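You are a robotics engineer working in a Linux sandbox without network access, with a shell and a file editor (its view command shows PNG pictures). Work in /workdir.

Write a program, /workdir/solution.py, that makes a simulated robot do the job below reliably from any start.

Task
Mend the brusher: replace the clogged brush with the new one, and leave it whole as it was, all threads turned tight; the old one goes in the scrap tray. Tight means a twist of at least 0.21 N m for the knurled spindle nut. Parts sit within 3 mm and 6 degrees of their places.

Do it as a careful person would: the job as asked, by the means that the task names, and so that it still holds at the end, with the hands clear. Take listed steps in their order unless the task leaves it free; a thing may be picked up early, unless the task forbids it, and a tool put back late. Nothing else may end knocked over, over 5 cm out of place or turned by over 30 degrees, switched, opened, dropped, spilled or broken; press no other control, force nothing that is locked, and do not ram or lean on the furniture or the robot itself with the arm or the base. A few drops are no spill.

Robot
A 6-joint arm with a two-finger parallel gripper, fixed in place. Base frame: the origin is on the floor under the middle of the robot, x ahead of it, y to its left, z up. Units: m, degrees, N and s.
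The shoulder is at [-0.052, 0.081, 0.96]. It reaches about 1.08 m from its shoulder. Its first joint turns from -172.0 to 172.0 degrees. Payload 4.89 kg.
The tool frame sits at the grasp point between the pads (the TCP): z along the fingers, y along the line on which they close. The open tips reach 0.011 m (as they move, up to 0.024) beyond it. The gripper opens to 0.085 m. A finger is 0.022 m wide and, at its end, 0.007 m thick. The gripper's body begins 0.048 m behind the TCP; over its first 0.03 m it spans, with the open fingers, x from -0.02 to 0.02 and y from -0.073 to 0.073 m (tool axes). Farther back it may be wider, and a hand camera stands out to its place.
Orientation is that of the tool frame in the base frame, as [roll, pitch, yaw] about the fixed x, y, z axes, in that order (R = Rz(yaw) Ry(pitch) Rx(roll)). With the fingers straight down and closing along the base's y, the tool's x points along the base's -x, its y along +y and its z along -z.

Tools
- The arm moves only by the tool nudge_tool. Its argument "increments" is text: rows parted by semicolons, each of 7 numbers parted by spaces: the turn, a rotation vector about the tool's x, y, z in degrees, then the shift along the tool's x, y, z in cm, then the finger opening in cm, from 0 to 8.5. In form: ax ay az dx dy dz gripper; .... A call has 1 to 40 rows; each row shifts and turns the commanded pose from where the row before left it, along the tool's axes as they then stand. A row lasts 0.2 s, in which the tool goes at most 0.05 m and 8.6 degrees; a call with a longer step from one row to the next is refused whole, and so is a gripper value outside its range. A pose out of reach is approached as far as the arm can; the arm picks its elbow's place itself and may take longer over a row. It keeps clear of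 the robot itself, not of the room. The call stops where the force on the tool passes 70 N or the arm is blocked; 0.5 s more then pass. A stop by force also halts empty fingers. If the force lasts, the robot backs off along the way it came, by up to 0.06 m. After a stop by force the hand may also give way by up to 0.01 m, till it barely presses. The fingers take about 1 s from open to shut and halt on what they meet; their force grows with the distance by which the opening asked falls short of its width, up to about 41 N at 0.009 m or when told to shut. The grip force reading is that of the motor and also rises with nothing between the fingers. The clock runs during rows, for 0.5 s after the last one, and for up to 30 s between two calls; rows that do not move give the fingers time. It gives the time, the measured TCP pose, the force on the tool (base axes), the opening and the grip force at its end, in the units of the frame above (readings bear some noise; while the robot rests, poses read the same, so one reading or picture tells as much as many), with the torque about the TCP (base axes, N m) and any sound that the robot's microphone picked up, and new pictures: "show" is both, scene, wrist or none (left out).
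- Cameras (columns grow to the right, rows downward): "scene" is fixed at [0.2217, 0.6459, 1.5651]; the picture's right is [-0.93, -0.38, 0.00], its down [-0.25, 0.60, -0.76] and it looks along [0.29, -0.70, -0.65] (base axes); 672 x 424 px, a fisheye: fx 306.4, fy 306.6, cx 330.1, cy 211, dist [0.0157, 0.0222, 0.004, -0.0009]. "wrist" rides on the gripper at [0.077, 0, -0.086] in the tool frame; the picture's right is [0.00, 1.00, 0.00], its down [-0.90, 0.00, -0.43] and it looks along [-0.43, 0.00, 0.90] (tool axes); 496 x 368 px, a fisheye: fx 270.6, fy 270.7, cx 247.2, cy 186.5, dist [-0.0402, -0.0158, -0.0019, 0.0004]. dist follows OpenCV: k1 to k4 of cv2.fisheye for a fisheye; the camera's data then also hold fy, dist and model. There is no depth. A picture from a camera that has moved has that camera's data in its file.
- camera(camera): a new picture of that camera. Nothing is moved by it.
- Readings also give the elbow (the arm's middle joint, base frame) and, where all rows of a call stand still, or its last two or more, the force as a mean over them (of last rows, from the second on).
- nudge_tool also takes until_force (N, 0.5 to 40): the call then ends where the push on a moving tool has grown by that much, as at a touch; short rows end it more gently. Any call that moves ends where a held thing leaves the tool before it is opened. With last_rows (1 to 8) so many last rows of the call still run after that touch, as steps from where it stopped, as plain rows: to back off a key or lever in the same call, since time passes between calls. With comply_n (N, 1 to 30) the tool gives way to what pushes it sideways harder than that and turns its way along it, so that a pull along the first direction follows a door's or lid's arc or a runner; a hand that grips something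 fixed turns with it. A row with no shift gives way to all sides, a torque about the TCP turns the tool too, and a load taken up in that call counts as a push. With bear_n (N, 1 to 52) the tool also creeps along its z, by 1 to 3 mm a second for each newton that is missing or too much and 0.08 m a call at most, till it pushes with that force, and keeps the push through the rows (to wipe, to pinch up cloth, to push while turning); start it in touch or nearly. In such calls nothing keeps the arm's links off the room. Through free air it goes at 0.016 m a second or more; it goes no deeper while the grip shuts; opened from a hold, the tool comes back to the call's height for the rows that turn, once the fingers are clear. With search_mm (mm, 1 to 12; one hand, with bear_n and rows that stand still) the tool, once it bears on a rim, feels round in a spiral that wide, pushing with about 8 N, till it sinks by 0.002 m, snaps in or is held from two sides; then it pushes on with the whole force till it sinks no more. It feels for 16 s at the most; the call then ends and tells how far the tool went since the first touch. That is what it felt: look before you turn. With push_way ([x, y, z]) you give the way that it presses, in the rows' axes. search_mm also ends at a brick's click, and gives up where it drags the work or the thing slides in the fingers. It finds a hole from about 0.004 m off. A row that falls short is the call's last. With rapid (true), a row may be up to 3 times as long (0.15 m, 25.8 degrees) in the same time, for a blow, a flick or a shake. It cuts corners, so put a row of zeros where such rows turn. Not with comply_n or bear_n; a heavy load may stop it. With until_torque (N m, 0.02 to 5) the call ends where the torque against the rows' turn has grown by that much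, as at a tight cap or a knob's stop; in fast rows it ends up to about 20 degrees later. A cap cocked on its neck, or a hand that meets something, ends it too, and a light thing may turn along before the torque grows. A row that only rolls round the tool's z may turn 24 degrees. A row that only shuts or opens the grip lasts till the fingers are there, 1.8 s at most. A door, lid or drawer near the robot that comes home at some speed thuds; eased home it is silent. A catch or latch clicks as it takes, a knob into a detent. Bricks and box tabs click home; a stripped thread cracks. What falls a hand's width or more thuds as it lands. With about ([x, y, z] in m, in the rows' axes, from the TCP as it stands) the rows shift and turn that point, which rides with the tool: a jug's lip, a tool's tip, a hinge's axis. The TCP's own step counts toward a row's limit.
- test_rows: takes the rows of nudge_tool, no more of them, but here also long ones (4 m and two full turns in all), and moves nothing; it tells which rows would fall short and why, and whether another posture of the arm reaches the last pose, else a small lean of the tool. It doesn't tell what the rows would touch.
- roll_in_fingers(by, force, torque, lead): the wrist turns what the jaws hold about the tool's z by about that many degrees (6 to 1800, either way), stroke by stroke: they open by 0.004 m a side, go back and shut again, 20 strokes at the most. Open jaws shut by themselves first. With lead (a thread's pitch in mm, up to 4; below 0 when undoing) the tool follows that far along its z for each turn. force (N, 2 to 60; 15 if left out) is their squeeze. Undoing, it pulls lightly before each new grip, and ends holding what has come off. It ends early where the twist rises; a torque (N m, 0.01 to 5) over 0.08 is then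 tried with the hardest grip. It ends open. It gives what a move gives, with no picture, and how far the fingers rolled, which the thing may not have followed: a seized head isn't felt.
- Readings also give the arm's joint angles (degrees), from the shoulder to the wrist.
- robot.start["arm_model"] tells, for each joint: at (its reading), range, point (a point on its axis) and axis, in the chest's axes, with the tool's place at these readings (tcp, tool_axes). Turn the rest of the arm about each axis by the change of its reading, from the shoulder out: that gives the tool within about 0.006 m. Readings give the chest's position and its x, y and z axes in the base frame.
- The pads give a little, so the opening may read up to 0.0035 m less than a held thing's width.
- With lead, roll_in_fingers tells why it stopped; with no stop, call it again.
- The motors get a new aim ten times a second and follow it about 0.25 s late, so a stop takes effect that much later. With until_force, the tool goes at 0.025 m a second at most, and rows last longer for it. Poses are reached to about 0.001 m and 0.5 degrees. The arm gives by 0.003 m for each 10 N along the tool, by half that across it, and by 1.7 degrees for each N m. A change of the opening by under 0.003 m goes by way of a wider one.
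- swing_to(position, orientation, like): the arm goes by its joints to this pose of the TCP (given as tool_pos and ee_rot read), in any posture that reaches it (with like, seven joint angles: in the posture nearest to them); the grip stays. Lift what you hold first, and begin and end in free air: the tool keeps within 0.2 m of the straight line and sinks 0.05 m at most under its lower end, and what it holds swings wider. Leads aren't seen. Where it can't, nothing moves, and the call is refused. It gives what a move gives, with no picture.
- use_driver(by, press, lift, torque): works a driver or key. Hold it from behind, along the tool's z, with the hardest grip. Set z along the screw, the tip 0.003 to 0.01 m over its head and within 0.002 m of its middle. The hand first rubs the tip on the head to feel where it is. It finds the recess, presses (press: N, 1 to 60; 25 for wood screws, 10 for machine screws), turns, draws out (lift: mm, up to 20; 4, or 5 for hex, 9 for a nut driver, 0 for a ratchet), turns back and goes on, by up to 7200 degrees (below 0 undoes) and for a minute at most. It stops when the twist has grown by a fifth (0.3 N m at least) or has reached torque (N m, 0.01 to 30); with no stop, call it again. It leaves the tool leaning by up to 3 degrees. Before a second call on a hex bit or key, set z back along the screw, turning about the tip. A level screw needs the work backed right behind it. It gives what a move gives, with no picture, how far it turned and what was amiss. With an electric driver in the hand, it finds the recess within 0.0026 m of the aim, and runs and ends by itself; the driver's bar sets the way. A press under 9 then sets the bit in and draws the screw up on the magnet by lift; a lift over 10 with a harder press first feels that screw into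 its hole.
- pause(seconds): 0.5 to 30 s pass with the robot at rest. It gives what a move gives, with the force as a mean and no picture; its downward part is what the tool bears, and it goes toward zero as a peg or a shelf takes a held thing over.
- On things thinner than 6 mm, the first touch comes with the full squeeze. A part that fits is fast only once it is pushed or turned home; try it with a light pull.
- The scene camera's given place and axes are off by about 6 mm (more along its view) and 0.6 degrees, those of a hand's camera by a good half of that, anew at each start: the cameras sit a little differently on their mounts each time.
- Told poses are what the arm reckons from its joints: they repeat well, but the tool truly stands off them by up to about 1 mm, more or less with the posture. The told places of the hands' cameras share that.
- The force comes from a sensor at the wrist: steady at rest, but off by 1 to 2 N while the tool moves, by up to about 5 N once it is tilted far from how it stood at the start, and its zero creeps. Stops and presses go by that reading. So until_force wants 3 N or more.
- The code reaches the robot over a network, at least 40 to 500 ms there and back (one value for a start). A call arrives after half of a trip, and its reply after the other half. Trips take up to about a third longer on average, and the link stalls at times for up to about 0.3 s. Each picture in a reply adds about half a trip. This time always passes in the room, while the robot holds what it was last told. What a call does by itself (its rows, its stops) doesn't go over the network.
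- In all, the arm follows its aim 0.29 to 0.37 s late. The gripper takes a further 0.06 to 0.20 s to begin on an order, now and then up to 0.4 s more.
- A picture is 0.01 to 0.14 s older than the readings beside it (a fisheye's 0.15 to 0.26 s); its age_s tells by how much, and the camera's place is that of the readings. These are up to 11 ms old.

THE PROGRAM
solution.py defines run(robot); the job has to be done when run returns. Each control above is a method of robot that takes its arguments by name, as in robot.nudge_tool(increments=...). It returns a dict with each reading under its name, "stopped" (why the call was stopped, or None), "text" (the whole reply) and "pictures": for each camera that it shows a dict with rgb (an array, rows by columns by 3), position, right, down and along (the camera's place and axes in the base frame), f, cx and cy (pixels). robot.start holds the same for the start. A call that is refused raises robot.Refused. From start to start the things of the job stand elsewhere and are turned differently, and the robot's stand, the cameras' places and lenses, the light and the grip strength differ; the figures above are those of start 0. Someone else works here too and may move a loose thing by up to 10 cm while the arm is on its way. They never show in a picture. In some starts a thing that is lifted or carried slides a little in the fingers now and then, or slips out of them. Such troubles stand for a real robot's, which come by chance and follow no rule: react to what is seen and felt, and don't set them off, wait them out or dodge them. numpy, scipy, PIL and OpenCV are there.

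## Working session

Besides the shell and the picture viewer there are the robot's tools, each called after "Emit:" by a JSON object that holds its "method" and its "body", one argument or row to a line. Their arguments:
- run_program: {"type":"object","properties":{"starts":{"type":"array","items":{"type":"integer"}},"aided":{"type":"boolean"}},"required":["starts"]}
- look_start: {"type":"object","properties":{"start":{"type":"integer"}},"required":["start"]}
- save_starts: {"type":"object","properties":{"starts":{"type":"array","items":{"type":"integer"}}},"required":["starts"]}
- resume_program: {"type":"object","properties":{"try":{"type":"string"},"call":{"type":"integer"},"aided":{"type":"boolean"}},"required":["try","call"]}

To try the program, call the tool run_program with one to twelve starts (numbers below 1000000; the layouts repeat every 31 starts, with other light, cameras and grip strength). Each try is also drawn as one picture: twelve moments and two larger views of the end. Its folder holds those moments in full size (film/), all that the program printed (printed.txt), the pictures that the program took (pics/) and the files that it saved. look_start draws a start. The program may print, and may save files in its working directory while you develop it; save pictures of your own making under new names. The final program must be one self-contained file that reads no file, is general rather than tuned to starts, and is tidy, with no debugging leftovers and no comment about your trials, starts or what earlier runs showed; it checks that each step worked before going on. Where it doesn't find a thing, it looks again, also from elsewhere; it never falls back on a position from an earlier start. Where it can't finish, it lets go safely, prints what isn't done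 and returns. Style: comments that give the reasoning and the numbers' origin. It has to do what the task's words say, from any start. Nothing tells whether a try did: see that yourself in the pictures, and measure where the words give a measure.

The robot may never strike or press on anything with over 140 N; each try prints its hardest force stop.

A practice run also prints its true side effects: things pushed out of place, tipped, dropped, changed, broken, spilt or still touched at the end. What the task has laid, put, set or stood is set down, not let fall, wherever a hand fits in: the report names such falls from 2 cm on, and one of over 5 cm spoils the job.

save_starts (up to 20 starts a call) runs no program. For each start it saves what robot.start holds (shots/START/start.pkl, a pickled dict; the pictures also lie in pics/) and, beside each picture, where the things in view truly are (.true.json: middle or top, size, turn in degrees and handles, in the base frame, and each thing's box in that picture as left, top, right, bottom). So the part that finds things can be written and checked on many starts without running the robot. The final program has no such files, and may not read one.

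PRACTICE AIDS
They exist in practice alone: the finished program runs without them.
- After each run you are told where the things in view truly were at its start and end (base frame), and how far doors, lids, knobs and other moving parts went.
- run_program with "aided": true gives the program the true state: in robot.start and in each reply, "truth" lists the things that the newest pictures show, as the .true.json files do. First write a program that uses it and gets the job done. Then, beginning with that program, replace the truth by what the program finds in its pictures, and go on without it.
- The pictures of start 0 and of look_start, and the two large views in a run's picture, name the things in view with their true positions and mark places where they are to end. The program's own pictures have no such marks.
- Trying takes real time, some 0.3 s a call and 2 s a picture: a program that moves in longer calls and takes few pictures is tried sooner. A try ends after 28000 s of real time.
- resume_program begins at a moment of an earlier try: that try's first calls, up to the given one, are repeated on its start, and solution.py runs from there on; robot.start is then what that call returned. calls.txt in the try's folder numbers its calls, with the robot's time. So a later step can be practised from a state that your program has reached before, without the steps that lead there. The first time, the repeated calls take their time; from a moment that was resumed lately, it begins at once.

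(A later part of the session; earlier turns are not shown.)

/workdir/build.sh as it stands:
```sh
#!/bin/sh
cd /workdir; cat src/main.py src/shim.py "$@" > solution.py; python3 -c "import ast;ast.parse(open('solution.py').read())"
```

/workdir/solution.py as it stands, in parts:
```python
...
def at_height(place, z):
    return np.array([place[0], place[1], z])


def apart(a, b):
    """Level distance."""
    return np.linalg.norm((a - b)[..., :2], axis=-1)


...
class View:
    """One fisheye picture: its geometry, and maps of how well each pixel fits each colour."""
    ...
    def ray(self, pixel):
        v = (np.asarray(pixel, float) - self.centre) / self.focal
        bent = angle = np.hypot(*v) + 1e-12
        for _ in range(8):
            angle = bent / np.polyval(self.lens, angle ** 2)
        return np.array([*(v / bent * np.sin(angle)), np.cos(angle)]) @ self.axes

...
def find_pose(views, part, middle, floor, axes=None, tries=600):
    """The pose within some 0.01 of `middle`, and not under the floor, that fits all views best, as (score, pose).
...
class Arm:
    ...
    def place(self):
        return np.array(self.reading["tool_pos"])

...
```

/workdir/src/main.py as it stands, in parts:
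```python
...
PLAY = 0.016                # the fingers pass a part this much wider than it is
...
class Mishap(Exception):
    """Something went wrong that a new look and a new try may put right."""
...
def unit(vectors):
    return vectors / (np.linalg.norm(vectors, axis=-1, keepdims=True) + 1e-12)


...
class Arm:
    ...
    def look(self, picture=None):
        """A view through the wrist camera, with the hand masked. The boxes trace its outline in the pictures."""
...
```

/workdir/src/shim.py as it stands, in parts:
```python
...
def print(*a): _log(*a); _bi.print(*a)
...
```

```bash
cd /workdir && sed -n 1040,1135p solution.py; ls runs/035_start218/pics | grep png | tr '\n' ' '
```

```text
            axes = tool_axes(headings, tilts)
            axis, reach = axes @ in_hand.axis, axes @ in_hand.middle
            drop = np.maximum(part.below(axis) - reach[:, 2], -(fingertips(width) @ axes[:, 2].T).min(0))
            places = spot - reach * [1, 1, 0] + drop[:, None] * UP
            angle = np.minimum(lean(axis), lean(-axis)) if part.either_way else lean(axis)
            costs = (self.rate(part, width, places, headings, tilts) + dislike + 0.03 * abs(headings - heading)
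                     + 20 * abs(axis @ way(self.facing + 90))
                     + np.select([angle <= part.rights, abs(angle - 90) < 6, angle > 150],
                                 [angle, 140 + 30 * (axis @ way(self.arm.outward(spot))), 420 - angle], 400))
            i = costs.argmin()
            if costs[i] < least:
                least, best = costs[i], Grip(places[i], headings[i], tilts[i], width)
        return least, best

    def choose_grip(self, part, spots):
        """The grip that is best for taking a part and setting it down at one of the spots, the two together."""
        least, best, tried = np.inf, None, set()
        for cost, grip in self.grips(part, [0.0] if self.on_spindle(part) else TILTS):
            in_hand = self.gripped(part, self.seen[part], grip.place, tool_axes(grip.heading, grip.tilt))
            attitude = tuple((25 * in_hand.axis).round())
            if cost < least and attitude not in tried:
                tried.add(attitude)
                cost += self.landing(part, in_hand, grip.width, grip.heading, spots)[0]
                if cost < least:
                    least, best = cost, grip
        if best is None:
            self.fallen.add(part)
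            raise Mishap(f"the hand can't get at the {part.name}")
        return best

    # ---- handling

    def held_pose(self):
        return Pose(self.arm.place + self.arm.axes @ self.in_hand.middle, self.arm.axes @ self.in_hand.axis)

    def check_held(self):
        if self.held and not self.arm.holds(self.width):
            raise Mishap(f"the {self.held.name} slipped out")

    def take(self, part, grip):
        """Shut the fingers on a part. A loose one gets a last look from close by, as it may just have been moved."""
        arm, pose, place = self.arm, self.seen[part], grip.place
        above = max(0.035, part.below(pose.axis) + 0.02) * UP
        self.go_over(place, grip.heading, grip.tilt)
        self.width = grip.width
        arm.fingers(grip.width + PLAY)
        if self.on_spindle(part):
            if part is NUT:
                arm.turn_to(self.outward - SWING)
        elif part in self.fallen:    # it may lie where there is little room
            if arm.feel((place + above)[2], 6.0, 0.004):
                self.missed.append(arm.axes)
                raise Mishap(f"the way to the {part.name} is blocked")
            arm.move(place + above, grip.heading, grip.tilt)
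            score, now = find_pose([arm.look()], part, pose.middle, self.bench, [pose.axis], tries=100)
            if score < 0.1 or apart(now.middle, pose.middle) > 0.008:
                raise Mishap(f"the {part.name} is no longer where it was")
        else:
            arm.move(place + above, grip.heading, grip.tilt, speed=0.1)
            now = self.spot_upright(arm.look(), part, pose.middle, 0.012)
            if now is None:
                raise Mishap(f"the {part.name} is no longer where it was")
            place, pose = place + now.middle - pose.middle, now
        arm.move(place + above - 0.012 * UP)
        # A fingertip may land on the foot plate: that leaves enough of any part but the flange to grip.
        if not arm.feel(place[2], 5.0, 0.003) or arm.place[2] < place[2] + (0.004 if part is FLANGE else 0.008):
            arm.fingers(grip.width - SQUEEZE)
        if not arm.holds(grip.width):
            self.missed.append(arm.axes)
            self.fallen.add(part)
            raise Mishap(f"the fingers missed the {part.name}")
        self.held, self.in_hand, self.missed = part, self.gripped(part, pose, arm.place, arm.axes), []
        if self.on_spindle(part) and part is NUT:
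            self.unscrew()

    def lift(self):
        """Raise the held part to the travelling height. Along the spindle that goes by feel."""
        arm, part = self.arm, self.held
        middle, axis = self.held_pose()
        left = self.spindle[2] + 0.01 - middle[2] + part.below(axis)
        if apart(middle, self.spindle) < 0.01 and left > 0 and arm.feel(arm.aim[2] + left, 20.0, 0.004):
            self.release()
            raise Mishap(f"the {part.name} sticks on the spindle")
        self.rise()
        self.check_held()

    def release(self):
        self.seen[self.held], self.held = self.held_pose(), None
        self.withdraw()

    def withdraw(self):
        """Open the fingers just enough to be free, rise, and only then open them wide."""
        self.arm.fingers(self.width + PLAY)
        self.rise()
        self.arm.fingers(OPEN)

000_scene.png 000_wrist.png 006_wrist.png 008_scene.png 013_wrist.png 015_scene.png 020_wrist.png 022_scene.png 027_wrist.png 029_wrist.png 032_wrist.png 035_wrist.png 040_wrist.png 045_wrist.png 050_wrist.png 055_wrist.png 064_wrist.png 066_wrist.png 068_wrist.png 071_wrist.png 146_wrist.png 150_wrist.png 155_wrist.png 161_wrist.png 168_wrist.png 175_wrist.png 179_wrist.png 185_wrist.png 193_wrist.png 197_wrist.png 201_wrist.png 207_wrist.png 214_wrist.png 220_wrist.png 224_wrist.png 230_wrist.png 238_wrist.png 242_wrist.png 246_wrist.png 252_wrist.png 258_wrist.png 265_wrist.png 268_wrist.png 274_wrist.png 281_wrist.png 286_wrist.png 290_wrist.png 295_wrist.png 302_wrist.png 308_wrist.png 312_wrist.png 318_wrist.png 325_wrist.png 329_wrist.png 333_wrist.png 339_wrist.png 345_wrist.png 352_wrist.png 355_wrist.png 361_wrist.png 369_wrist.png 373_wrist.png 377_wrist.png 383_wrist.png 389_wrist.png 395_wrist.png 399_wrist.png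 404_wrist.png 421_wrist.png 425_wrist.png 429_wrist.png 435_wrist.png 441_wrist.png 447_wrist.png 450_wrist.png 456_wrist.png 468_wrist.png 472_wrist.png 476_wrist.png 482_wrist.png 488_wrist.png 494_wrist.png 497_wrist.png 505_wrist.png 521_wrist.png 526_wrist.png 530_wrist.png 535_wrist.png 541_wrist.png 547_wrist.png 551_wrist.png 558_wrist.png 575_wrist.png 577_wrist.png 579_wrist.png 594_wrist.png 596_wrist.png 599_wrist.png 608_wrist.png 616_wrist.png 618_wrist.png 620_wrist.png 624_wrist.png 628_wrist.png 647_wrist.png 651_wrist.png 657_wrist.png 661_wrist.png 665_wrist.png 684_wrist.png 688_wrist.png 692_wrist.png 785_wrist.png 787_wrist.png 
```

```bash
cd /workdir && grep -n -E "^(def|class) |^    def " solution.py
```

```text
47:class Mishap(Exception):
51:class GaveUp(Exception):
55:class Part:
64:    def __init__(self, name, seat, rights, shape, either_way=False):
72:    def extents(self, axis):
77:    def below(self, axis):
81:    def upright(self, top):
84:    def top(self, pose):
97:def ramp(x, zero, one):
102:def way(heading):
108:def unit(vectors):
112:def lean(axis):
117:def at_height(place, z):
121:def apart(a, b):
126:def corners(xs, ys, zs):
130:def level_grid(middle, half, step):
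136:def tool_axes(heading, tilt=0.0):
143:def tip_length(gap):
148:def fingertips(width):
153:def hand_outline(gap):
166:class View:
169:    def __init__(self, picture):
186:    def _classify(rgb):
204:    def edges(self):
211:    def remount(self, mount):
216:    def hide(self, points):
220:    def project(self, points):
227:    def ray(self, pixel):
234:    def sample(self, image, points, smoothing=cv2.INTER_LINEAR):
239:    def share(self, colour, rings):
246:def gradients(image):
251:def peaks(score, least, spacing, most):
259:def find_brusher(view):
281:def find_facing(views, spindle, roughly):
291:def colour_fit(view, part, top):
301:def match_rings(view, part, middle, within):
323:def find_part(view, part, middle, within):
333:def centre_on_edges(view, part, top):
357:def wire_frame(radius, length, offset):
366:def pierces(cylinders, points, eyes, behind=False):
379:def pose_fit(view, part, middles, axes, blur):
386:    def placed(points):
389:    def share(colour, cylinders, margin, hidden):
412:def find_pose(views, part, middle, floor, axes=None, tries=600):
436:class Tray:
437:    def __init__(self, middle, heading):
441:    def beyond_rim(self, places):
446:def find_tray(view, middle, within):
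464:def bare_bench(view, middle, half):
475:class Arm:
478:    def __init__(self, robot):
495:    def place(self):
499:    def axes(self):
503:    def heading(self):
510:    def tilt(self):
513:    def outward(self, place):
518:    def wrist(self, place, axes):
530:    def within_reach(self, place):
538:    def _send(self, rows, **options):
544:    def _follow(self, poses, **options):
558:    def move(self, place, heading=None, tilt=None, speed=0.15):
576:    def feel(self, z, force=4.0, step=0.002):
588:    def roll(self, angle, advance=0.0, step=24.0, **options):
595:    def turn_to(self, heading):
602:    def ease(self):
608:    def seek_hole(self):
614:    def fingers(self, opening):
618:    def holds(self, width):
621:    def wait(self, seconds):
624:    def look(self, picture=None):
642:class Job:
643:    def __init__(self, robot):
656:    def bench(self):
660:    def outward(self):
663:    def near_spindle(self, ahead, left):
667:    def from_spindle(self, places):
671:    def on_spindle(self, part):
674:    def floor_under(self, place):
678:    def over_floor(self, part, pose):
684:    def spot_brusher(self):
698:    def solve_spindle(self, sightings, height=None):
714:    def measure_spindle(self, rough, height):
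753:    def find_spindle(self):
768:    def rise(self):
774:    def go_over(self, place, heading, tilt=0.0):
784:    def look_down(self, place):
797:    def look_round(self, place, part=None):
818:    def lookouts(self, last):
824:    def behind_leaflet(self, place):
828:    def spot_upright(self, view, part, middle, within):
835:    def clues(self, view, part, place):
850:    def trust(self, part, score, pose):
866:    def spot_fallen(self, part, place):
880:    def settle(self, part, pose):
895:    def locate(self, part):
921:    def find_tray(self):
929:    def free_spots(self, part):
955:    def postures(self, place, heading, tilts):
961:    def rate(self, part, width, places, headings, tilts):
992:    def grips(self, part, tilts):
1023:    def gripped(part, pose, place, axes):
1028:    def landing(self, part, in_hand, width, heading, spots):
1054:    def choose_grip(self, part, spots):
1072:    def held_pose(self):
1075:    def check_held(self):
1079:    def take(self, part, grip):
1115:    def lift(self):
1126:    def release(self):
1130:    def withdraw(self):
1136:    def set_down(self, spots):
1156:    def pulls_free(self):
1162:    def note_nut(self, rise):
1165:    def stroke(self, angle, **options):
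1174:    def fresh_grip(self, heading):
1187:    def unscrew(self):
1196:    def tighten(self):
1219:    def put_on_spindle(self, part, heading):
1240:    def is_seated(self, part):
1258:    def look_over(self, part):
1264:    def lay_ready(self, part):
1276:    def scrap(self, part):
1286:    def fit(self, part):
1299:    def screw_on(self, part):
1323:    def clear_hand(self):
1336:    def keep_trying(self, step, part):
1352:    def let_go(self):
1362:def run(robot):
```

```bash
cd /workdir && python3 - <<'E'
from PIL import Image, ImageDraw
ids=[146,150,155,161,168,175,179,185,193,197,201,207,214,220,224,230,383,389,395,399]
W,H=372,276
im=Image.new('RGB',(W*5,H*4))
for k,i in enumerate(ids):
    p=Image.open(f'runs/035_start218/pics/{i:03d}_wrist.png').convert('RGB').resize((W,H))
    ImageDraw.Draw(p).text((4,4),str(i),fill=(255,255,0))
    im.paste(p,((k%5)*W,(k//5)*H))
im.save('/tmp/s218.png')
E
sed -n 379,432p solution.py; sed -n 784,920p solution.py; sed -n 1336,1384p solution.py
```

```text
def pose_fit(view, part, middles, axes, blur):
    """How well each pose fits the picture, 0 to 1: edges where the part's visible edges are, its colour just
    inside its outline and not just outside. The edges alone would be drawn to shadows and to the knurl's glints."""
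    across = unit(np.cross(axes, view.place - middles))
    frames = np.stack([np.cross(across, axes), across, axes], 1)    # z is the part's axis, x points to the camera
    eyes = (frames @ (view.place - middles)[..., None])[..., 0]

    def placed(points):
        return middles[:, None] + points @ frames

    def share(colour, cylinders, margin, hidden):
        points = np.vstack([wire_frame(radius + margin, max(length + 2 * margin, 0), offset)[0]
                            for radius, length, offset in cylinders])
        seen = ~hidden(points) * view.sample(view.clear, placed(points))
        return (seen * view.sample(view.colours[colour], placed(points))).sum(1) / (seen.sum(1) + 1)

    wires = [wire_frame(*cylinder) for cylinder in part.cylinders] + [[a[:48:2] for a in wire_frame(BORE, part.height, 0)]]
    points, directions = (np.vstack(a) for a in zip(*wires))
    step = view.project(placed(points + 0.001 * directions)) - view.project(placed(points))
    doubled = 2 * np.arctan2(step[..., 1], step[..., 0])
    edges = view.sample(cv2.GaussianBlur(view.edges, (0, 0), blur), placed(points))
    seen = ~pierces(part.cylinders, points, eyes) * view.sample(view.clear, placed(points))
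    along = -(edges[..., 0] * np.cos(doubled) + edges[..., 1] * np.sin(doubled))
    fit = np.maximum((along * seen).sum(1), 0) / (seen.sum(1) + 0.1 * len(points))
    for colour in set(part.colours) - {None}:
        own = [cylinder for cylinder, its in zip(part.cylinders, part.colours) if its == colour]
        others = [cylinder for cylinder in part.cylinders if cylinder not in own]
        fit *= share(colour, own, -0.002, lambda points: pierces(others, points, eyes)) ** 2
        if colour not in ("grey", "pale"):    # the bench has these too
            fit *= (1 - share(colour, own, 0.002, lambda points: pierces(own, points, eyes, behind=True))) ** 2
    return fit


def find_pose(views, part, middle, floor, axes=None, tries=600):
    """The pose within some 0.01 of `middle`, and not under the floor, that fits all views best, as (score, pose).

    Rival guesses, one for each axis (26 all round, if none is given), each move to the mean of their best
    random variants. From round to round the variants get finer and the weakest rivals drop out.
    """
    if axes is None:
        axes = unit(np.delete(corners(*[(-1.0, 0.0, 1.0)] * 3), 13, axis=0))
    rivals, random = np.array([[*middle, *axis] for axis in axes]), np.random.default_rng(0)
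    for shrink in 0.8 ** np.arange(13):
        count = tries // len(rivals)
        variants = rivals[:, None] + shrink * np.repeat([0.004, 0.2], 3) * random.normal(size=(len(rivals), count, 6))
        variants[..., 3:] = unit(variants[..., 3:])
        variants[..., 2] = np.maximum(variants[..., 2], floor + part.below(variants[..., 3:]))
        flat = variants.reshape(-1, 6)
        scores = np.mean([pose_fit(view, part, flat[:, :3], flat[:, 3:], 2.5 * shrink) for view in views], 0)
        scores = scores.reshape(len(rivals), count)
        best = np.arange(len(rivals))[:, None], np.argsort(-scores)[:, :count // 12 + 2]
        merits = scores[best].mean(1)
        rivals = variants[best].mean(1)[np.argsort(-merits)[:int(0.74 * len(rivals) + 0.5)]]
        rivals[:, 3:] = unit(rivals[:, 3:])
    def look_down(self, place):
        """A view from the travelling height with `place` in its middle, and the held part masked."""
        arm = self.arm
        lookout = arm.within_reach(at_height(place, self.spindle[2] + TRAVEL))
        self.go_over(lookout, arm.outward(lookout))
        view = arm.look()
        if self.held:
            middle, axis = self.held_pose()
            frame = Rotation.align_vectors([axis], [UP])[0]
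            view.hide(middle + frame.apply(np.vstack([wire_frame(radius + 0.004, length + 0.004, offset)[0]
                                                      for radius, length, offset in self.held.cylinders])))
        return view

    def look_round(self, place, part=None):
        """Three views of a place from all sides, some 20 degrees off the vertical. From up there the nut is 30 px
        wide, too small to tell how it lies: for it the hand comes down as far as there is room, to 40 degrees."""
        arm, views = self.arm, []
        for turn in (0, 115, -115):
            heading = arm.outward(place) + turn
            lookout = arm.within_reach(at_height(place, self.spindle[2] + TRAVEL) - 0.035 * way(heading))
            self.go_over(lookout, arm.heading)
            arm.turn_to(heading)
            if part is NUT:
                heights = np.arange(place[2] + part.radius + 0.04, lookout[2], 0.02)
                places = lookout + (heights - lookout[2])[:, None] * UP
                roomy = self.rate(part, OPEN, places, np.full(len(places), heading), np.zeros(len(places))) < 5
                if roomy.any() and arm.feel(heights[roomy][0], 6.0, 0.005):
                    self.rise()
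            arm.wait(0.5)
            views.append(arm.look())
        return views

    # ---- finding loose things

    def lookouts(self, last):
        """Where a thing was last, then a tour of the bench on both sides of the brusher."""
        tour = [self.near_spindle(ahead, left) for ahead, left in ((-0.05, 0.0), (0.0, -0.2), (-0.15, -0.2), (-0.18, 0.0),
                                                                   (-0.15, 0.2), (0.0, 0.2), (0.0, 0.35), (0.0, -0.33))]
        return tour if last is None else [last] + sorted(tour, key=lambda place: apart(place, last))

    def behind_leaflet(self, place):
        """What shows on the bench's plane back there is a drawing on the leaflet."""
        return self.from_spindle(place)[0] > 0.17

    def spot_upright(self, view, part, middle, within):
        """The pose of a part that stands on the bench or in the tray near `middle`, or None."""
        top = find_part(view, part, at_height(middle, self.floor_under(middle) + part.height), within)
        if top is not None and self.floor_under(top) != self.floor_under(middle):
            top = find_part(view, part, at_height(top, self.floor_under(top) + part.height), 0.01)
        return None if top is None or self.behind_leaflet(top) else part.upright(top)

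    def clues(self, view, part, place):
        """Places where a fallen part may be: its rings, and blobs of its colour, low down or on the brusher."""
        level = self.bench + part.height
        clues = [top - part.height / 2 * UP for _, top in match_rings(view, part, at_height(place, level), 0.3)[:3]]
        colour = next(filter(None, part.colours))
        blobs = view.colours[colour] * view.clear
        if colour == "grey":    # on the grey bench only its edges stand out
            blobs = cv2.erode(blobs, np.ones((7, 7), np.uint8)) * np.linalg.norm(view.edges, axis=2) ** 2
        for row, col in peaks(cv2.GaussianBlur(blobs, (0, 0), 330 * part.radius), 0.04, 15, 40):
            ray = view.ray((col, row))
            heights = np.array([self.bench + 0.015, *(self.spindle[2] + np.array([-0.045, -0.02, 0.005]))])
            low, *high = view.place + ((heights - view.place[2]) / min(ray[2], -0.01))[:, None] * ray
            clues += [low] + [middle for middle in high if apart(middle, self.spindle) < 0.05]
        return [clue for clue in clues if apart(clue, place) < 0.25 and not self.behind_leaflet(clue)][:16]

    def trust(self, part, score, pose):
        """How far to believe a fitted pose: from 1 on it is sure, under 0.5 it is nothing."""
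        # A part rests on bench, tray or brusher. On the spindle it lies no lower than its seat: what looks like
        # the flange below that is the spindle's collar.
        off, over = apart(pose.middle, self.spindle), self.over_floor(part, pose)
        lowest = NUT_OVER_BENCH - part.seat - part.height if off < 0.01 else 0.0
        if not lowest - 0.008 < over < (NUT_OVER_BENCH if off < 0.07 else TRAY_HEIGHT) + 0.008:
            return 0.0
        if part is not FLANGE:
            return score / 0.16    # coloured parts score 0.2 to 0.45, look-alikes up to 0.13
        # The flange scores 0.6, but only 0.27 on its edge. The straight edges of bench, leaflet and tray mimic
        # a steep flange with up to 0.41, so a weak fit counts only where it stands on the open bench.
        in_the_open = -0.17 < self.from_spindle(pose.middle)[0] < 0.1 and abs(self.tray.beyond_rim(pose.middle)) > 0.012
        stands = abs(pose.axis[2]) < 0.35 and abs(over) < 0.004 and in_the_open
        return score / 0.43 if score > 0.43 or abs(pose.axis[2]) > 0.9 or stands else 0.0

    def spot_fallen(self, part, place):
        """The likeliest pose of a part that lies any way up near `place`, as (trust, pose). One view can't tell
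        height from distance, so three are fitted together, and three more are then taken round the best guess."""
        views, clues = self.look_round(place), []
        for clue in (clue for view in views for clue in self.clues(view, part, place)):
            if all(np.linalg.norm(clue - other) > 0.008 for other in clues):
                clues.append(clue)
        guesses = [find_pose(views, part, clue, self.floor_under(clue), tries=260) for clue in clues]
        score, pose = max(guesses, key=lambda scored: self.trust(part, *scored), default=(0.0, None))
        if pose is None or self.trust(part, score, pose) < 0.5:
            return 0.0, None
        score, pose = find_pose(self.look_round(pose.middle, part), part, pose.middle, self.floor_under(pose.middle))
        return self.trust(part, score, pose), pose

    def settle(self, part, pose):
        """Put a measured pose right by what must hold: the spindle centres a part, and the floor levels it.
        The lowest thing to lean on is the foot plate."""
        middle, axis = pose
        if part is FLANGE and axis[2] < 0:
            axis = -axis
        level = np.sign(axis[2]) * UP
        if apart(middle, self.spindle) < 0.005 and middle[2] - part.height / 2 < self.spindle[2] - 0.004:
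            return Pose(at_height(self.spindle, middle[2]), level)
        if self.over_floor(part, pose) < 0.003 and 2 * part.radius * np.hypot(*axis[:2]) < PLATE_HEIGHT - 0.001:
            if axis[2] > 0:
                self.fallen.discard(part)
            return Pose(at_height(middle, self.floor_under(middle) + part.height / 2), level)
        return Pose(middle, axis)

    def locate(self, part):
        """Look where a part is now, and return its pose."""
        last = self.seen[part].middle if part in self.seen else None
        if part not in self.fallen and self.on_spindle(part):
            if colour_fit(self.look_down(self.spindle), part, part.top(self.seen[part])) > 0.5:
                return self.seen[part]
        elif part not in self.fallen:
            for place in self.lookouts(last):
                pose = self.spot_upright(self.look_down(place), part, place, 0.3)
                if pose:
                    self.seen[part] = pose
                    return pose
        self.fallen.add(part)
        # If the whole tour gives nothing sure, the grip puts the best doubtful find to the test, twice at most.
        best, found = 0.5 if len(self.missed) < 2 else 1.0, None
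        for place in self.lookouts(last):
            trust, pose = self.spot_fallen(part, place)
            if trust > best:
                best, found = trust, pose
            if best > 1:
                break
        if found is None:
            raise GaveUp(f"the {part.name} was not found")
        self.seen[part] = self.settle(part, found)
        return self.seen[part]

    def keep_trying(self, step, part):
        mishaps, troubled, self.missed = 0, False, []
        for _ in range(16):    # righting a fallen part takes up to four rounds
            try:
                if troubled:
                    self.clear_hand()
                    if mishaps > 1:    # it may not stand the way it seems to
                        self.fallen.add(part)
                troubled = False
                if step(part):
                    return
            except Mishap as mishap:
                print(f"Trying again: {mishap}.")
                mishaps, troubled = mishaps + 1, True
        raise GaveUp(f"too many mishaps with the {part.name}")

    def let_go(self):
        """End with an empty hand: if there is no free place, the part is set on whatever lies under it."""
        try:
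            self.clear_hand()
        except (Mishap, GaveUp):
            if self.held:
                self.arm.feel(self.bench)
                self.release()


def run(robot):
    job = Job(robot)
    steps = [("find the new brush and the tray", job.look_over, NEW_BRUSH),
             ("take the nut off", job.lay_ready, NUT),
             ("take the flange off", job.lay_ready, FLANGE),
             ("lay the clogged brush in the tray", job.scrap, OLD_BRUSH),
             ("fit the new brush", job.fit, NEW_BRUSH),
             ("fit the flange", job.fit, FLANGE),
             ("screw the nut on tight", job.screw_on, NUT),
             ("see that the clogged brush is still in the tray", job.scrap, OLD_BRUSH)]
    try:
        job.find_spindle()
        while steps:
            job.keep_trying(*steps[0][1:])
            del steps[0]
        print("Done: the new brush is fitted, the nut is tight and the clogged brush is in the tray.")
    except (Mishap, GaveUp, robot.Refused) as reason:
        print(f"Stopped: {reason}. Not done: {'; '.join(step[0] for step in steps)}.")
        if job.spindle is not None:
            try:
                job.let_go()
            except (Mishap, robot.Refused) as trouble:
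                print(f"The hand could not get clear: {trouble}.")
```

View /tmp/s218.png

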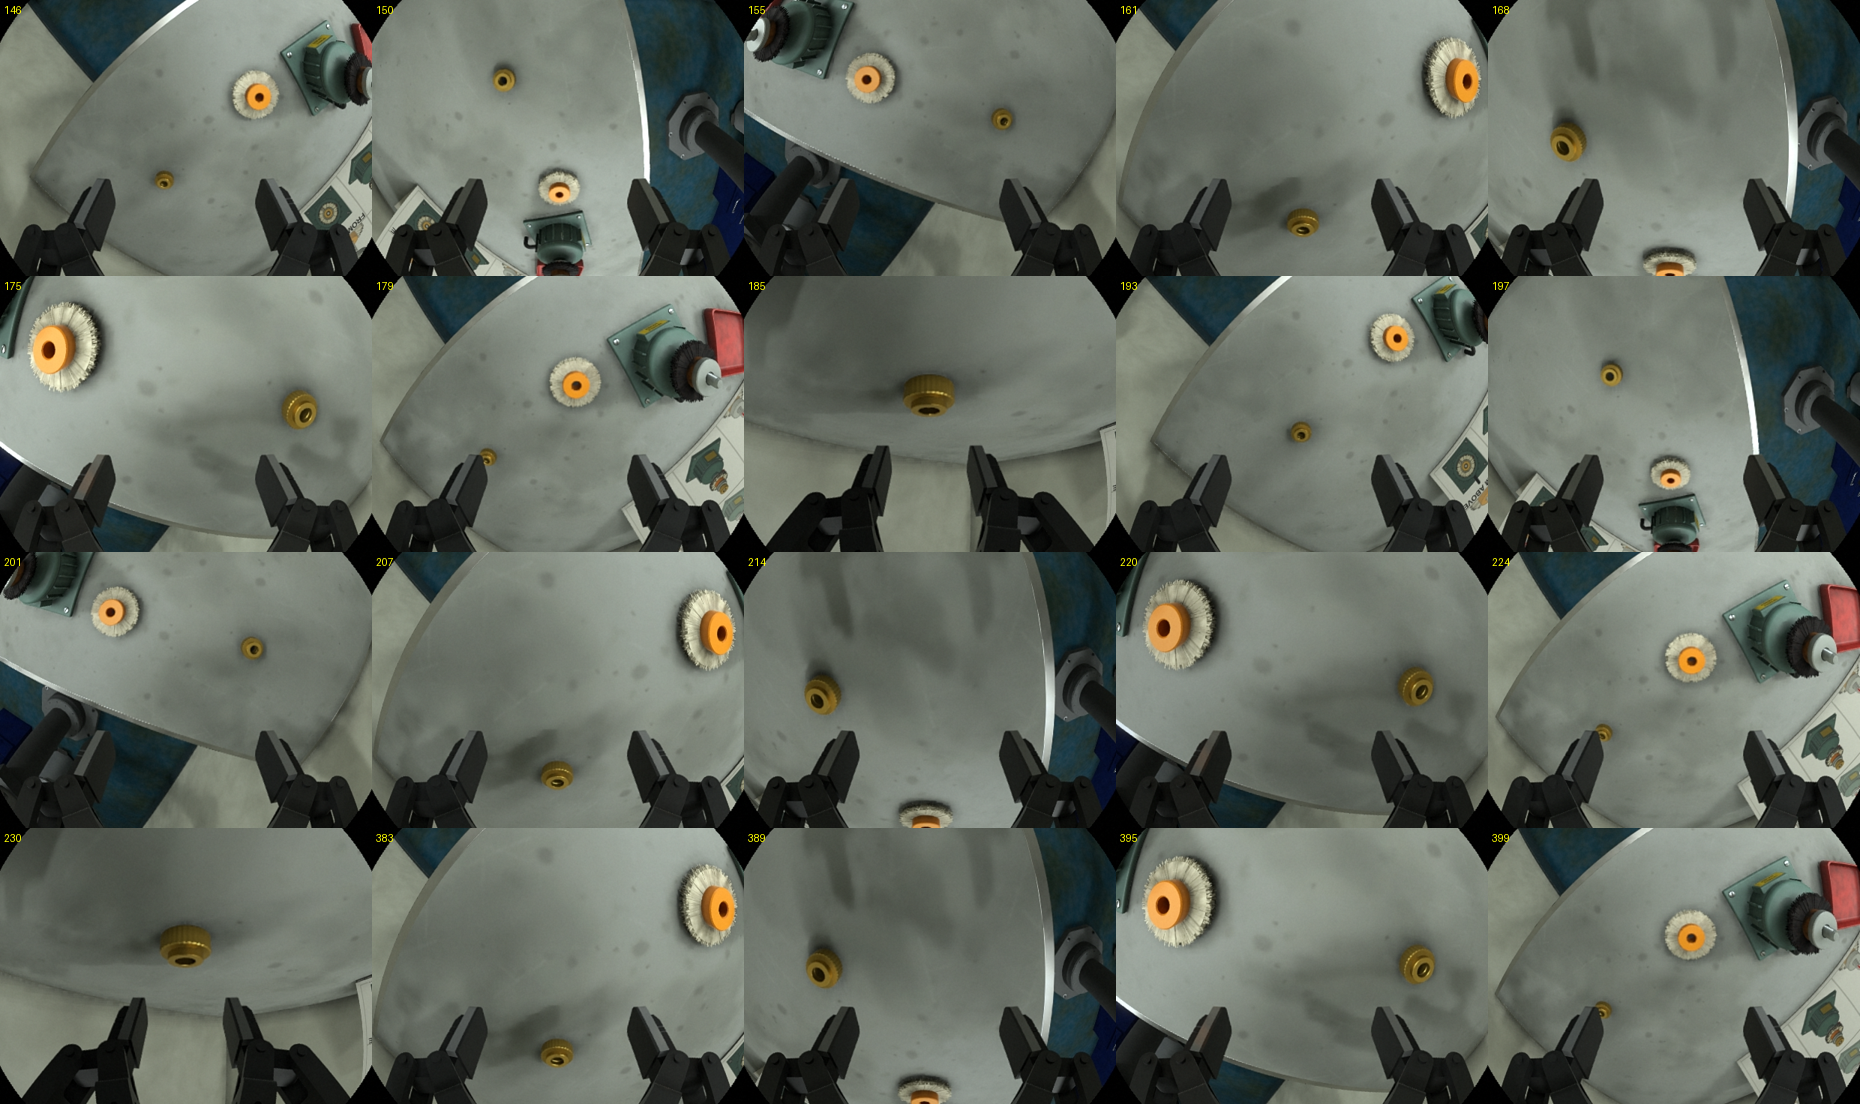

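```bash
cd /workdir && cat runs/035_start218/pics/185_wrist.json; echo; sed -n 1,96p solution.py; sed -n 166,245p solution.py; sed -n 618,682p solution.py; sed -n 698,752p solution.py; ls; ls src
```

```text
{"position": [0.8816, 0.1789, 0.8061], "right": [-0.0534, 0.9985, 0.002], "down": [0.3311, 0.0158, 0.9435], "along": [0.942, 0.0511, -0.3315], "f": 270.6, "cx": 247.2, "cy": 186.5, "fy": 270.7, "dist": [-0.0402, -0.0158, -0.0019, 0.0004], "model": "fisheye", "age_s": 0.193}
"""Replace the brusher's clogged brush.

The stack on the locked spindle is, from below: brush, clamp flange, knurled nut. The program
  1. finds the brusher, and measures the spindle's place and the wrist camera's mount together,
  2. unscrews the nut, parks it and the flange on the bench and lays the old brush in the tray,
  3. fits the new brush and the flange, screws the nut down and tightens it by the wrist's torque.
Loose things are looked at anew right before each grip, and each fitted part's height is checked by touch.
A part that slips out is searched for, taken as it lies and set upright before its step is tried again.

Lengths are in m, angles in degrees, places in the base frame. A part's place is the middle of its top face.
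"""
from collections import namedtuple
from functools import cached_property

import cv2
import numpy as np
from scipy.optimize import least_squares
from scipy.spatial.transform import Rotation

UP = np.array([0.0, 0.0, 1.0])
GRAIN = 0.03                # of the pictures, as a gradient in shares of white per pixel

# The workplace, as measured on it.
NUT_OVER_BENCH = 0.143      # top of the seated nut, which is flush with the spindle's tip
PLATE_HALF = 0.062          # the brusher's square foot plate
PLATE_HEIGHT = 0.008
PITCH = 0.00175             # M12, right-hand
THREAD = 0.009              # how far the nut rises before it comes off
BORE = 0.0065               # radius of the hole through every part
TRAY_SIZE = np.array([0.14, 0.12])
TRAY_HEIGHT = 0.03
TRAY_FLOOR = 0.004

# The hand.
OPEN = 0.085
SQUEEZE = 0.013             # the grip is hardest from 0.009 short of the width, and the pads give 0.0035
PLAY = 0.016                # the fingers pass a part this much wider than it is
BITE = 0.008                # the fingertips reach this far past the middle of what they grip
TRAVEL = 0.06               # TCP over the spindle's tip: a held brush then clears it by 0.02
SWING = 150                 # a stroke runs between these readings of the last joint, whose range is 170
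TILTS = np.arange(-60.0, 61.0, 2.5)    # beyond these the camera or the wrist meets the bench

Pose = namedtuple("Pose", "middle axis")                  # of a part; the axis points out of its top face
Grip = namedtuple("Grip", "place heading tilt width")     # of the hand on a part


class Mishap(Exception):
    """Something went wrong that a new look and a new try may put right."""


class GaveUp(Exception):
    """The job can't be finished."""


class Part:
    """A ring-shaped part.

    seat: how far its top lies under the spindle's tip when it is fitted.
    rights: the greatest lean from which it falls back on its foot.
    shape: its cylinders from the top down, as (radius, length, colour).
    either_way: it doesn't matter which face is up.
    """

    def __init__(self, name, seat, rights, shape, either_way=False):
        self.name, self.seat, self.rights, self.either_way = name, seat, rights, either_way
        self.radii, self.lengths = np.array([cylinder[:2] for cylinder in shape]).T
        self.colours = [cylinder[2] for cylinder in shape]
        self.rim, self.radius, self.height = self.radii[0], self.radii.max(), self.lengths.sum()
        self.offsets = (self.height + self.lengths) / 2 - self.lengths.cumsum()    # of their middles from the part's
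        self.cylinders = list(zip(self.radii, self.lengths, self.offsets))

    def extents(self, axis):
        """How far each cylinder reaches above and below its own middle."""
        rise = np.minimum(abs(axis[..., 2:]), 1.0)
        return self.lengths / 2 * rise + self.radii * np.sqrt(1 - rise ** 2)

    def below(self, axis):
        """How far the part reaches below its middle."""
        return (self.extents(axis) - self.offsets * axis[..., 2:]).max(-1)

    def upright(self, top):
        return Pose(top - self.height / 2 * UP, UP)

    def top(self, pose):
        return pose.middle + self.height / 2 * pose.axis


NUT = Part("spindle nut", 0.0, 35, [(0.0155, 0.012, "brass"), (0.0105, 0.005, "brass")])
FLANGE = Part("clamp flange", 0.017, 60, [(0.0195, 0.010, "grey")], either_way=True)
OLD_BRUSH = Part("clogged brush", 0.027, 68, [(0.0176, 0.012, None), (0.0355, 0.010, "dark"), (0.0176, 0.002, None)],
                 either_way=True)
NEW_BRUSH = Part("new brush", 0.027, 68, [(0.0176, 0.012, "orange"), (0.0355, 0.010, "pale"), (0.0176, 0.002, "orange")])


# ---------------------------------------------------------------- geometry

class View:
    """One fisheye picture: its geometry, and maps of how well each pixel fits each colour."""

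    def __init__(self, picture):
        u, _, vt = np.linalg.svd(np.array([picture[k] for k in ("right", "down", "along")], float))
        self.place = self.told_place = np.array(picture["position"], float)
        self.axes = self.told_axes = u @ vt
        self.focal = np.array([picture["f"], picture["fy"]], float)
        self.centre = np.array([picture["cx"], picture["cy"]], float)
        self.lens = np.array([1.0, *picture["dist"]])[::-1]
        # Bench, walls and paper are the bright, plain pixels: making them white removes cast and exposure.
        rgb = picture["rgb"].astype(np.float32)
        pixels = rgb[::3, ::3].reshape(-1, 3)
        light = pixels.mean(1)
        plain = (light >= np.percentile(light, 60)) & (np.ptp(pixels, axis=1) < 0.3 * light)
        self.rgb = rgb / np.median(pixels[plain] if plain.any() else pixels, axis=0).clip(1)
        self.colours = self._classify(cv2.GaussianBlur(self.rgb, (0, 0), 0.8))
        self.clear = np.ones(rgb.shape[:2], np.float32)

    @staticmethod
    def _classify(rgb):
        """The thresholds lie between these measured shares of r, g, b: brass .43 .37 .20, hub .53 .35 .12,
        tray .50 .25 .25, housing .30 .36 .34, bench .33 .33 .33; clogged bristles have a fifth of its light."""
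        light = rgb.mean(2)
        r, g, b = np.moveaxis(rgb / (3 * light[..., None] + 0.03), 2, 0)
        yellowish = ramp(r - b, 0.07, 0.13) * ramp(g - b, 0.04, 0.09) * ramp(light, 0.2, 0.35)
        tint = np.maximum(abs(r - g), abs(g - b))
        return {
            "brass": yellowish * ramp((r - g) / np.maximum(r - b, 0.05), 0.46, 0.40),    # 0.3 to 0.43; hubs from 0.45
            "orange": yellowish * ramp(r - g, 0.06, 0.10),
            "red": ramp(r - g, 0.08, 0.14) * ramp(g - b, 0.08, 0.04) * ramp(light, 0.1, 0.2),
            "green": ramp(g - r, 0.015, 0.04) * ramp(b - g, 0.04, 0.015) * ramp(light, 0.1, 0.2) * ramp(light, 0.95, 0.75),
            "dark": ramp(light, 0.42, 0.28) * ramp(g - r, 0.06, 0.03),
            "grey": ramp(tint, 0.055, 0.03) * ramp(light, 0.3, 0.45),
            "pale": ramp(tint, 0.10, 0.07) * ramp(light, 0.35, 0.5),
        }

    @cached_property
    def edges(self):
        """The gradient at twice its angle, so that its sign drops out; of length 1 on the ridge of any clear edge."""
        gx, gy = gradients(self.rgb)
        energy = (gx * gx + gy * gy).sum(2) + GRAIN ** 2
        weight = 1 / np.sqrt(energy * cv2.dilate(energy, np.ones((5, 5), np.uint8)))
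        return np.dstack([(gx * gx - gy * gy).sum(2) * weight, (2 * gx * gy).sum(2) * weight])

    def remount(self, mount):
        """Correct the told camera by a shift and a rotation vector (rad), both in its own axes."""
        self.place = self.told_place + mount[:3] @ self.told_axes
        self.axes = Rotation.from_rotvec(mount[3:]).as_matrix() @ self.told_axes

    def hide(self, points):
        """Leave out of account whatever lies behind the hull of these points."""
        cv2.fillConvexPoly(self.clear, cv2.convexHull(self.project(points).astype(np.int32)), 0.0)

    def project(self, points):
        q = (points - self.place) @ self.axes.T
        off_axis = np.hypot(q[..., 0], q[..., 1]) + 1e-12
        angle = np.minimum(np.arctan2(off_axis, q[..., 2]), 1.5)    # the lens model folds back beyond 90 degrees
        bent = angle * np.polyval(self.lens, angle ** 2)
        return q[..., :2] * (bent / off_axis)[..., None] * self.focal + self.centre

    def ray(self, pixel):
        v = (np.asarray(pixel, float) - self.centre) / self.focal
        bent = angle = np.hypot(*v) + 1e-12
        for _ in range(8):
            angle = bent / np.polyval(self.lens, angle ** 2)
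        return np.array([*(v / bent * np.sin(angle)), np.cos(angle)]) @ self.axes

    def sample(self, image, points, smoothing=cv2.INTER_LINEAR):
        """The image's values at a 2-D array of points; 0 outside the picture."""
        uv = self.project(points).astype(np.float32)
        return cv2.remap(image, uv[..., 0], uv[..., 1], smoothing)

    def share(self, colour, rings):
        """For each ring of points, the share of its visible ones that have the colour. At least 40 % must show."""
        seen = self.sample(self.clear, rings)
        hits = (self.sample(self.colours[colour], rings) * seen).sum(-1)
        return hits / np.maximum(seen.sum(-1), 0.4 * seen.shape[-1])


    def holds(self, width):
        return self.opening < width and abs(self.reading["finger_gap"] - width) < 0.004

    def wait(self, seconds):
        self.reading = self.robot.pause(seconds=seconds)

    def look(self, picture=None):
        """A view through the wrist camera, with the hand masked. The boxes trace its outline in the pictures."""
        view = View(picture or self.robot.camera(camera="wrist")["pictures"]["wrist"])
        view.told_place = self.place + self.to_camera @ view.told_axes    # so that eye and hand share one frame
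        view.remount(self.mount)
        inner, tip = self.reading["finger_gap"] / 2 - 0.002, tip_length(self.reading["finger_gap"]) + 0.002
        boxes = [corners((-0.035, 0.035), (-0.04, 0.04), (-0.085, -0.072))]
        for side in (-1, 1):
            boxes.append(corners((-0.012, 0.012), (side * inner, side * (inner + 0.013)), (tip - 0.045, tip)))
            boxes.append(np.vstack([corners((-0.02, 0.02), (side * inner, side * (inner + 0.028)), (tip - 0.052,)),
                                    corners((-0.02, 0.02), (side * 0.015, side * 0.075), (-0.08,))]))
        for box in boxes:
            view.hide(self.place + box @ self.axes.T)
        return view


# ---------------------------------------------------------------- the job

class Job:
    def __init__(self, robot):
        self.robot, self.arm = robot, Arm(robot)
        self.spindle = None     # the middle of its tip
        self.facing = None      # the heading from the bench's near edge to its far one
        self.tray = None
        self.seen = {}          # each part's last known pose
        self.fallen = set()     # the parts that may now lie any way up
        self.missed = []        # the tool's axes in grips that have just failed
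        self.held = None
        self.in_hand = None     # the held part's pose in the tool frame
        self.width = OPEN       # of what was gripped last

    @property
    def bench(self):
        return self.spindle[2] - NUT_OVER_BENCH

    @property
    def outward(self):
        return self.arm.outward(self.spindle)

    def near_spindle(self, ahead, left):
        """A place on the bench, counted from the spindle across and along the bench."""
        return at_height(self.spindle + ahead * way(self.facing) + left * way(self.facing + 90), self.bench)

    def from_spindle(self, places):
        """The other way round: how far ahead of the spindle and to its left the places lie."""
        return [(places - self.spindle) @ way(self.facing + turn) for turn in (0, 90)]

    def on_spindle(self, part):
        return part in self.seen and apart(self.seen[part].middle, self.spindle) < 0.005

    def floor_under(self, place):
        in_tray = self.tray is not None and self.tray.beyond_rim(place) < 0
        return self.bench + TRAY_FLOOR * in_tray

    def over_floor(self, part, pose):
        """How far the part's lowest point is above the bench or the tray's floor."""
        return pose.middle[2] - part.below(pose.axis) - self.floor_under(pose.middle)

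    # ---- finding the spindle
    def solve_spindle(self, sightings, height=None):
        """Fit the spindle's place and the camera's mount to all sightings (view, pixel, its error in px).
        Returns the worst miss in units of those errors."""
        spread = np.array([0.003] * 3 + [np.radians(0.35)] * 3)    # the mount's stated error

        def misses(x):
            out = [x[3:] / spread, [0.0 if height is None else (x[2] - height) / 0.0003]]
            for view, pixel, error in sightings:
                view.remount(x[3:])
                out.append((view.project(x[:3]) - pixel) / error)
            return np.concatenate(out)

        fit = least_squares(misses, np.r_[self.spindle, self.arm.mount], x_scale=0.001)
        self.spindle, self.arm.mount = fit.x[:3], fit.x[3:]
        return abs(fit.fun).max()

    def measure_spindle(self, rough, height):
        """Close in on the nut and measure it. Returns whether all that was seen and felt agrees."""
        arm, self.spindle, sightings = self.arm, rough, []
        heading = self.facing = self.outward
        # Two views from the start's height, which is known to be free, give the distance.
        for side in (-0.08, 0.08):
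            arm.move(arm.within_reach(at_height(self.near_spindle(-0.11, side), height)), heading, 0)
            view = arm.look()
            top = find_brusher(view)
            if top is None:
                return False
            sightings.append((view, view.project(top), 3.0))
            self.spindle = top
        if self.solve_spindle(sightings) > 3:
            return False
        # A mounting error turns with the hand and the spindle doesn't: three headings tell them apart.
        sightings = []
        for over, turn in ((0.11, 0), (0.11, -120), (0.045, -120), (0.045, 120), (0.045, 0)):
            arm.move(arm.within_reach(self.spindle + over * UP))
            arm.turn_to(heading + turn)
            arm.wait(0.5)
            view = arm.look()
            top = find_part(view, NUT, self.spindle, 0.03)
            if top is None:
                return False
            sightings.append((view, view.project(top), 0.8))
            if len(sightings) > 1:
                self.solve_spindle(sightings)
        # Only a touch tells the nut's height from the camera's.
        tip = tip_length(0.0)
        arm.fingers(0.0)
        arm.move(self.spindle + (tip + 0.015) * UP, heading, 0)
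        touched = arm.feel(self.spindle[2] + tip - 0.015)
        worst = self.solve_spindle(sightings, arm.place[2] - tip) if touched else np.inf
        self.facing = find_facing([sighting[0] for sighting in sightings], self.spindle, heading)
        arm.move(self.spindle + TRAVEL * UP)
        arm.fingers(OPEN)
        return worst < 4

build.sh
lib0.py
lst.py
mont.py
pics
runs
shots
solution.py
src
start0
tmp
vis0.py
main.py
main_v1.py
main_v2.py
main_v3.py
main_v4.py
shim.py
vision.py
```

```bash
cd /workdir && cat > tmp/replay218.py <<'E'
import sys, json, numpy as np
sys.path.insert(0,'/workdir')
from PIL import Image
import solution as S
def load(run,i):
    d=json.load(open(f'runs/{run}/pics/{i:03d}_wrist.json')); d['rgb']=np.array(Image.open(f'runs/{run}/pics/{i:03d}_wrist.png').convert('RGB'))
    return S.View(d)
run='035_start218'; bench=0.8825-0.143
for trio,close in (((161,168,175),185),((207,214,220),230),((252,258,265),274),((295,302,308),318),((339,345,352),361),((383,389,395),404)):
    vs=[load(run,i) for i in trio]
    sc,p=S.find_pose(vs,S.NUT,np.array([0.98,0.185,0.748]),bench) if False else (None,None)
    # first guess from the close view's centre ray
    v=load(run,close)
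    m=v.colours['brass']; ys,xs=np.nonzero(m>0.5)
    r=v.ray((np.median(xs),np.median(ys))); g=v.place+r*(bench+0.008-v.place[2])/r[2]
    sc,p=S.find_pose(vs,S.NUT,g,bench)
    mid=S.at_height(p.middle,bench+0.0085)
    s2,now=S.find_pose([v],S.NUT,mid,bench,[-S.UP],tries=100)
    print(close,'three views',round(sc,2),p.middle.round(4),p.axis.round(2),'| close',round(s2,3),now.middle.round(4),now.axis.round(2),'apart',round(S.apart(now.middle,mid),4),'brass px',len(xs))
E
python3 tmp/replay218.py
```

```text
185 three views 0.32 [1.0077 0.1852 0.7554] [ 0.04  0.04 -1.  ] | close 0.257 [0.9987 0.1849 0.7533] [ 0.05 -0.01 -1.  ] apart 0.0089 brass px 2986
230 three views 0.31 [1.0076 0.1852 0.7558] [ 0.05  0.04 -1.  ] | close 0.268 [0.9992 0.1847 0.7531] [ 0.04  0.01 -1.  ] apart 0.0084 brass px 3039
274 three views 0.33 [1.0075 0.1852 0.7553] [ 0.08 -0.01 -1.  ] | close 0.267 [0.9984 0.1846 0.7536] [ 0.04  0.   -1.  ] apart 0.0091 brass px 3016
318 three views 0.31 [1.0075 0.1852 0.7556] [ 0.05 -0.   -1.  ] | close 0.261 [0.9988 0.1848 0.7531] [ 0.06  0.   -1.  ] apart 0.0087 brass px 3021
361 three views 0.32 [1.0076 0.1852 0.7556] [ 0.04  0.   -1.  ] | close 0.275 [0.9989 0.1846 0.7532] [ 0.05 -0.   -1.  ] apart 0.0087 brass px 3024
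404 three views 0.31 [1.0077 0.1855 0.7556] [ 0.05  0.01 -1.  ] | close 0.266 [0.9985 0.1846 0.7534] [ 0.06 -0.01 -1.  ] apart 0.0093 brass px 2995
```

```bash
cd /workdir && cp src/main.py src/main_v5.py && python3 - <<'E'
p='src/main.py'; s=open(p).read()
old='''            score, now = find_pose([arm.look()], part, pose.middle, self.bench, [pose.axis], tries=100)
            if score < 0.1 or apart(now.middle, pose.middle) > 0.008:
                raise Mishap(f"the {part.name} is no longer where it was")
'''
new='''            view = arm.look()
            score, now = find_pose([view], part, pose.middle, self.bench, [pose.axis], tries=100)
            # One view says little about distance, so only a shift across the line of sight counts.
            shift = np.linalg.norm(np.cross(now.middle - pose.middle, unit(pose.middle - view.place)))
            if score < 0.1 or shift > PLAY / 2:
                raise Mishap(f"the {part.name} is no longer where it was")
'''
assert s.count(old)==1
open(p,'w').write(s.replace(old,new))
E
cp src/main.py solution.py && diff src/main_v5.py solution.py; sed -n 107,123p solution.py
cat >> tmp/replay218.py <<'E'
    print('     across the line of sight', round(np.linalg.norm(np.cross(now.middle-mid, S.unit(mid-v.place))),4))
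    # the check must still fire when the nut really is elsewhere
    if close==185:
        for d in ([0,0.012,0],[0,-0.02,0],[0.03,0,0],[-0.03,0,0],[0.05,0.05,0]):
            m2=mid+np.array(d); s3,n3=S.find_pose([v],S.NUT,m2,bench,[-S.UP],tries=100)
            sh=np.linalg.norm(np.cross(n3.middle-m2,S.unit(m2-v.place)))
            print('       expected at offset',d,'score',round(s3,2),'shift',round(sh,4),'fires',bool(s3<0.1 or sh>0.008))
E
python3 tmp/replay218.py
```

```text
1094,1095c1094,1098
<             score, now = find_pose([arm.look()], part, pose.middle, self.bench, [pose.axis], tries=100)
<             if score < 0.1 or apart(now.middle, pose.middle) > 0.008:
---
>             view = arm.look()
>             score, now = find_pose([view], part, pose.middle, self.bench, [pose.axis], tries=100)
>             # One view says little about distance, so only a shift across the line of sight counts.
>             shift = np.linalg.norm(np.cross(now.middle - pose.middle, unit(pose.middle - view.place)))
>             if score < 0.1 or shift > PLAY / 2:

def unit(vectors):
    return vectors / (np.linalg.norm(vectors, axis=-1, keepdims=True) + 1e-12)


def lean(axis):
    """The angle between an axis and the upright."""
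    return np.degrees(np.arccos(np.clip(axis[..., 2], -1.0, 1.0)))


def at_height(place, z):
    return np.array([place[0], place[1], z])


def apart(a, b):
    """Level distance."""
    return np.linalg.norm((a - b)[..., :2], axis=-1)
185 three views 0.32 [1.0077 0.1852 0.7554] [ 0.04  0.04 -1.  ] | close 0.257 [0.9987 0.1849 0.7533] [ 0.05 -0.01 -1.  ] apart 0.0089 brass px 2986
     across the line of sight 0.0011
       expected at offset [0, 0.012, 0] score 0.13 shift 0.0118 fires True
       expected at offset [0, -0.02, 0] score 0.03 shift 0.0082 fires True
       expected at offset [0.03, 0, 0] score 0.04 shift 0.0058 fires True
       expected at offset [-0.03, 0, 0] score 0.24 shift 0.0132 fires True
       expected at offset [0.05, 0.05, 0] score 0.0 shift 0.0076 fires True
230 three views 0.31 [1.0076 0.1852 0.7558] [ 0.05  0.04 -1.  ] | close 0.268 [0.9992 0.1847 0.7531] [ 0.04  0.01 -1.  ] apart 0.0084 brass px 3039
     across the line of sight 0.001
274 three views 0.33 [1.0075 0.1852 0.7553] [ 0.08 -0.01 -1.  ] | close 0.267 [0.9984 0.1846 0.7536] [ 0.04  0.   -1.  ] apart 0.0091 brass px 3016
     across the line of sight 0.0012
318 three views 0.31 [1.0075 0.1852 0.7556] [ 0.05 -0.   -1.  ] | close 0.261 [0.9988 0.1848 0.7531] [ 0.06  0.   -1.  ] apart 0.0087 brass px 3021
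     across the line of sight 0.001
361 three views 0.32 [1.0076 0.1852 0.7556] [ 0.04  0.   -1.  ] | close 0.275 [0.9989 0.1846 0.7532] [ 0.05 -0.   -1.  ] apart 0.0087 brass px 3024
     across the line of sight 0.001
404 three views 0.31 [1.0077 0.1855 0.7556] [ 0.05  0.01 -1.  ] | close 0.266 [0.9985 0.1846 0.7534] [ 0.06 -0.01 -1.  ] apart 0.0093 brass px 2995
     across the line of sight 0.001
```

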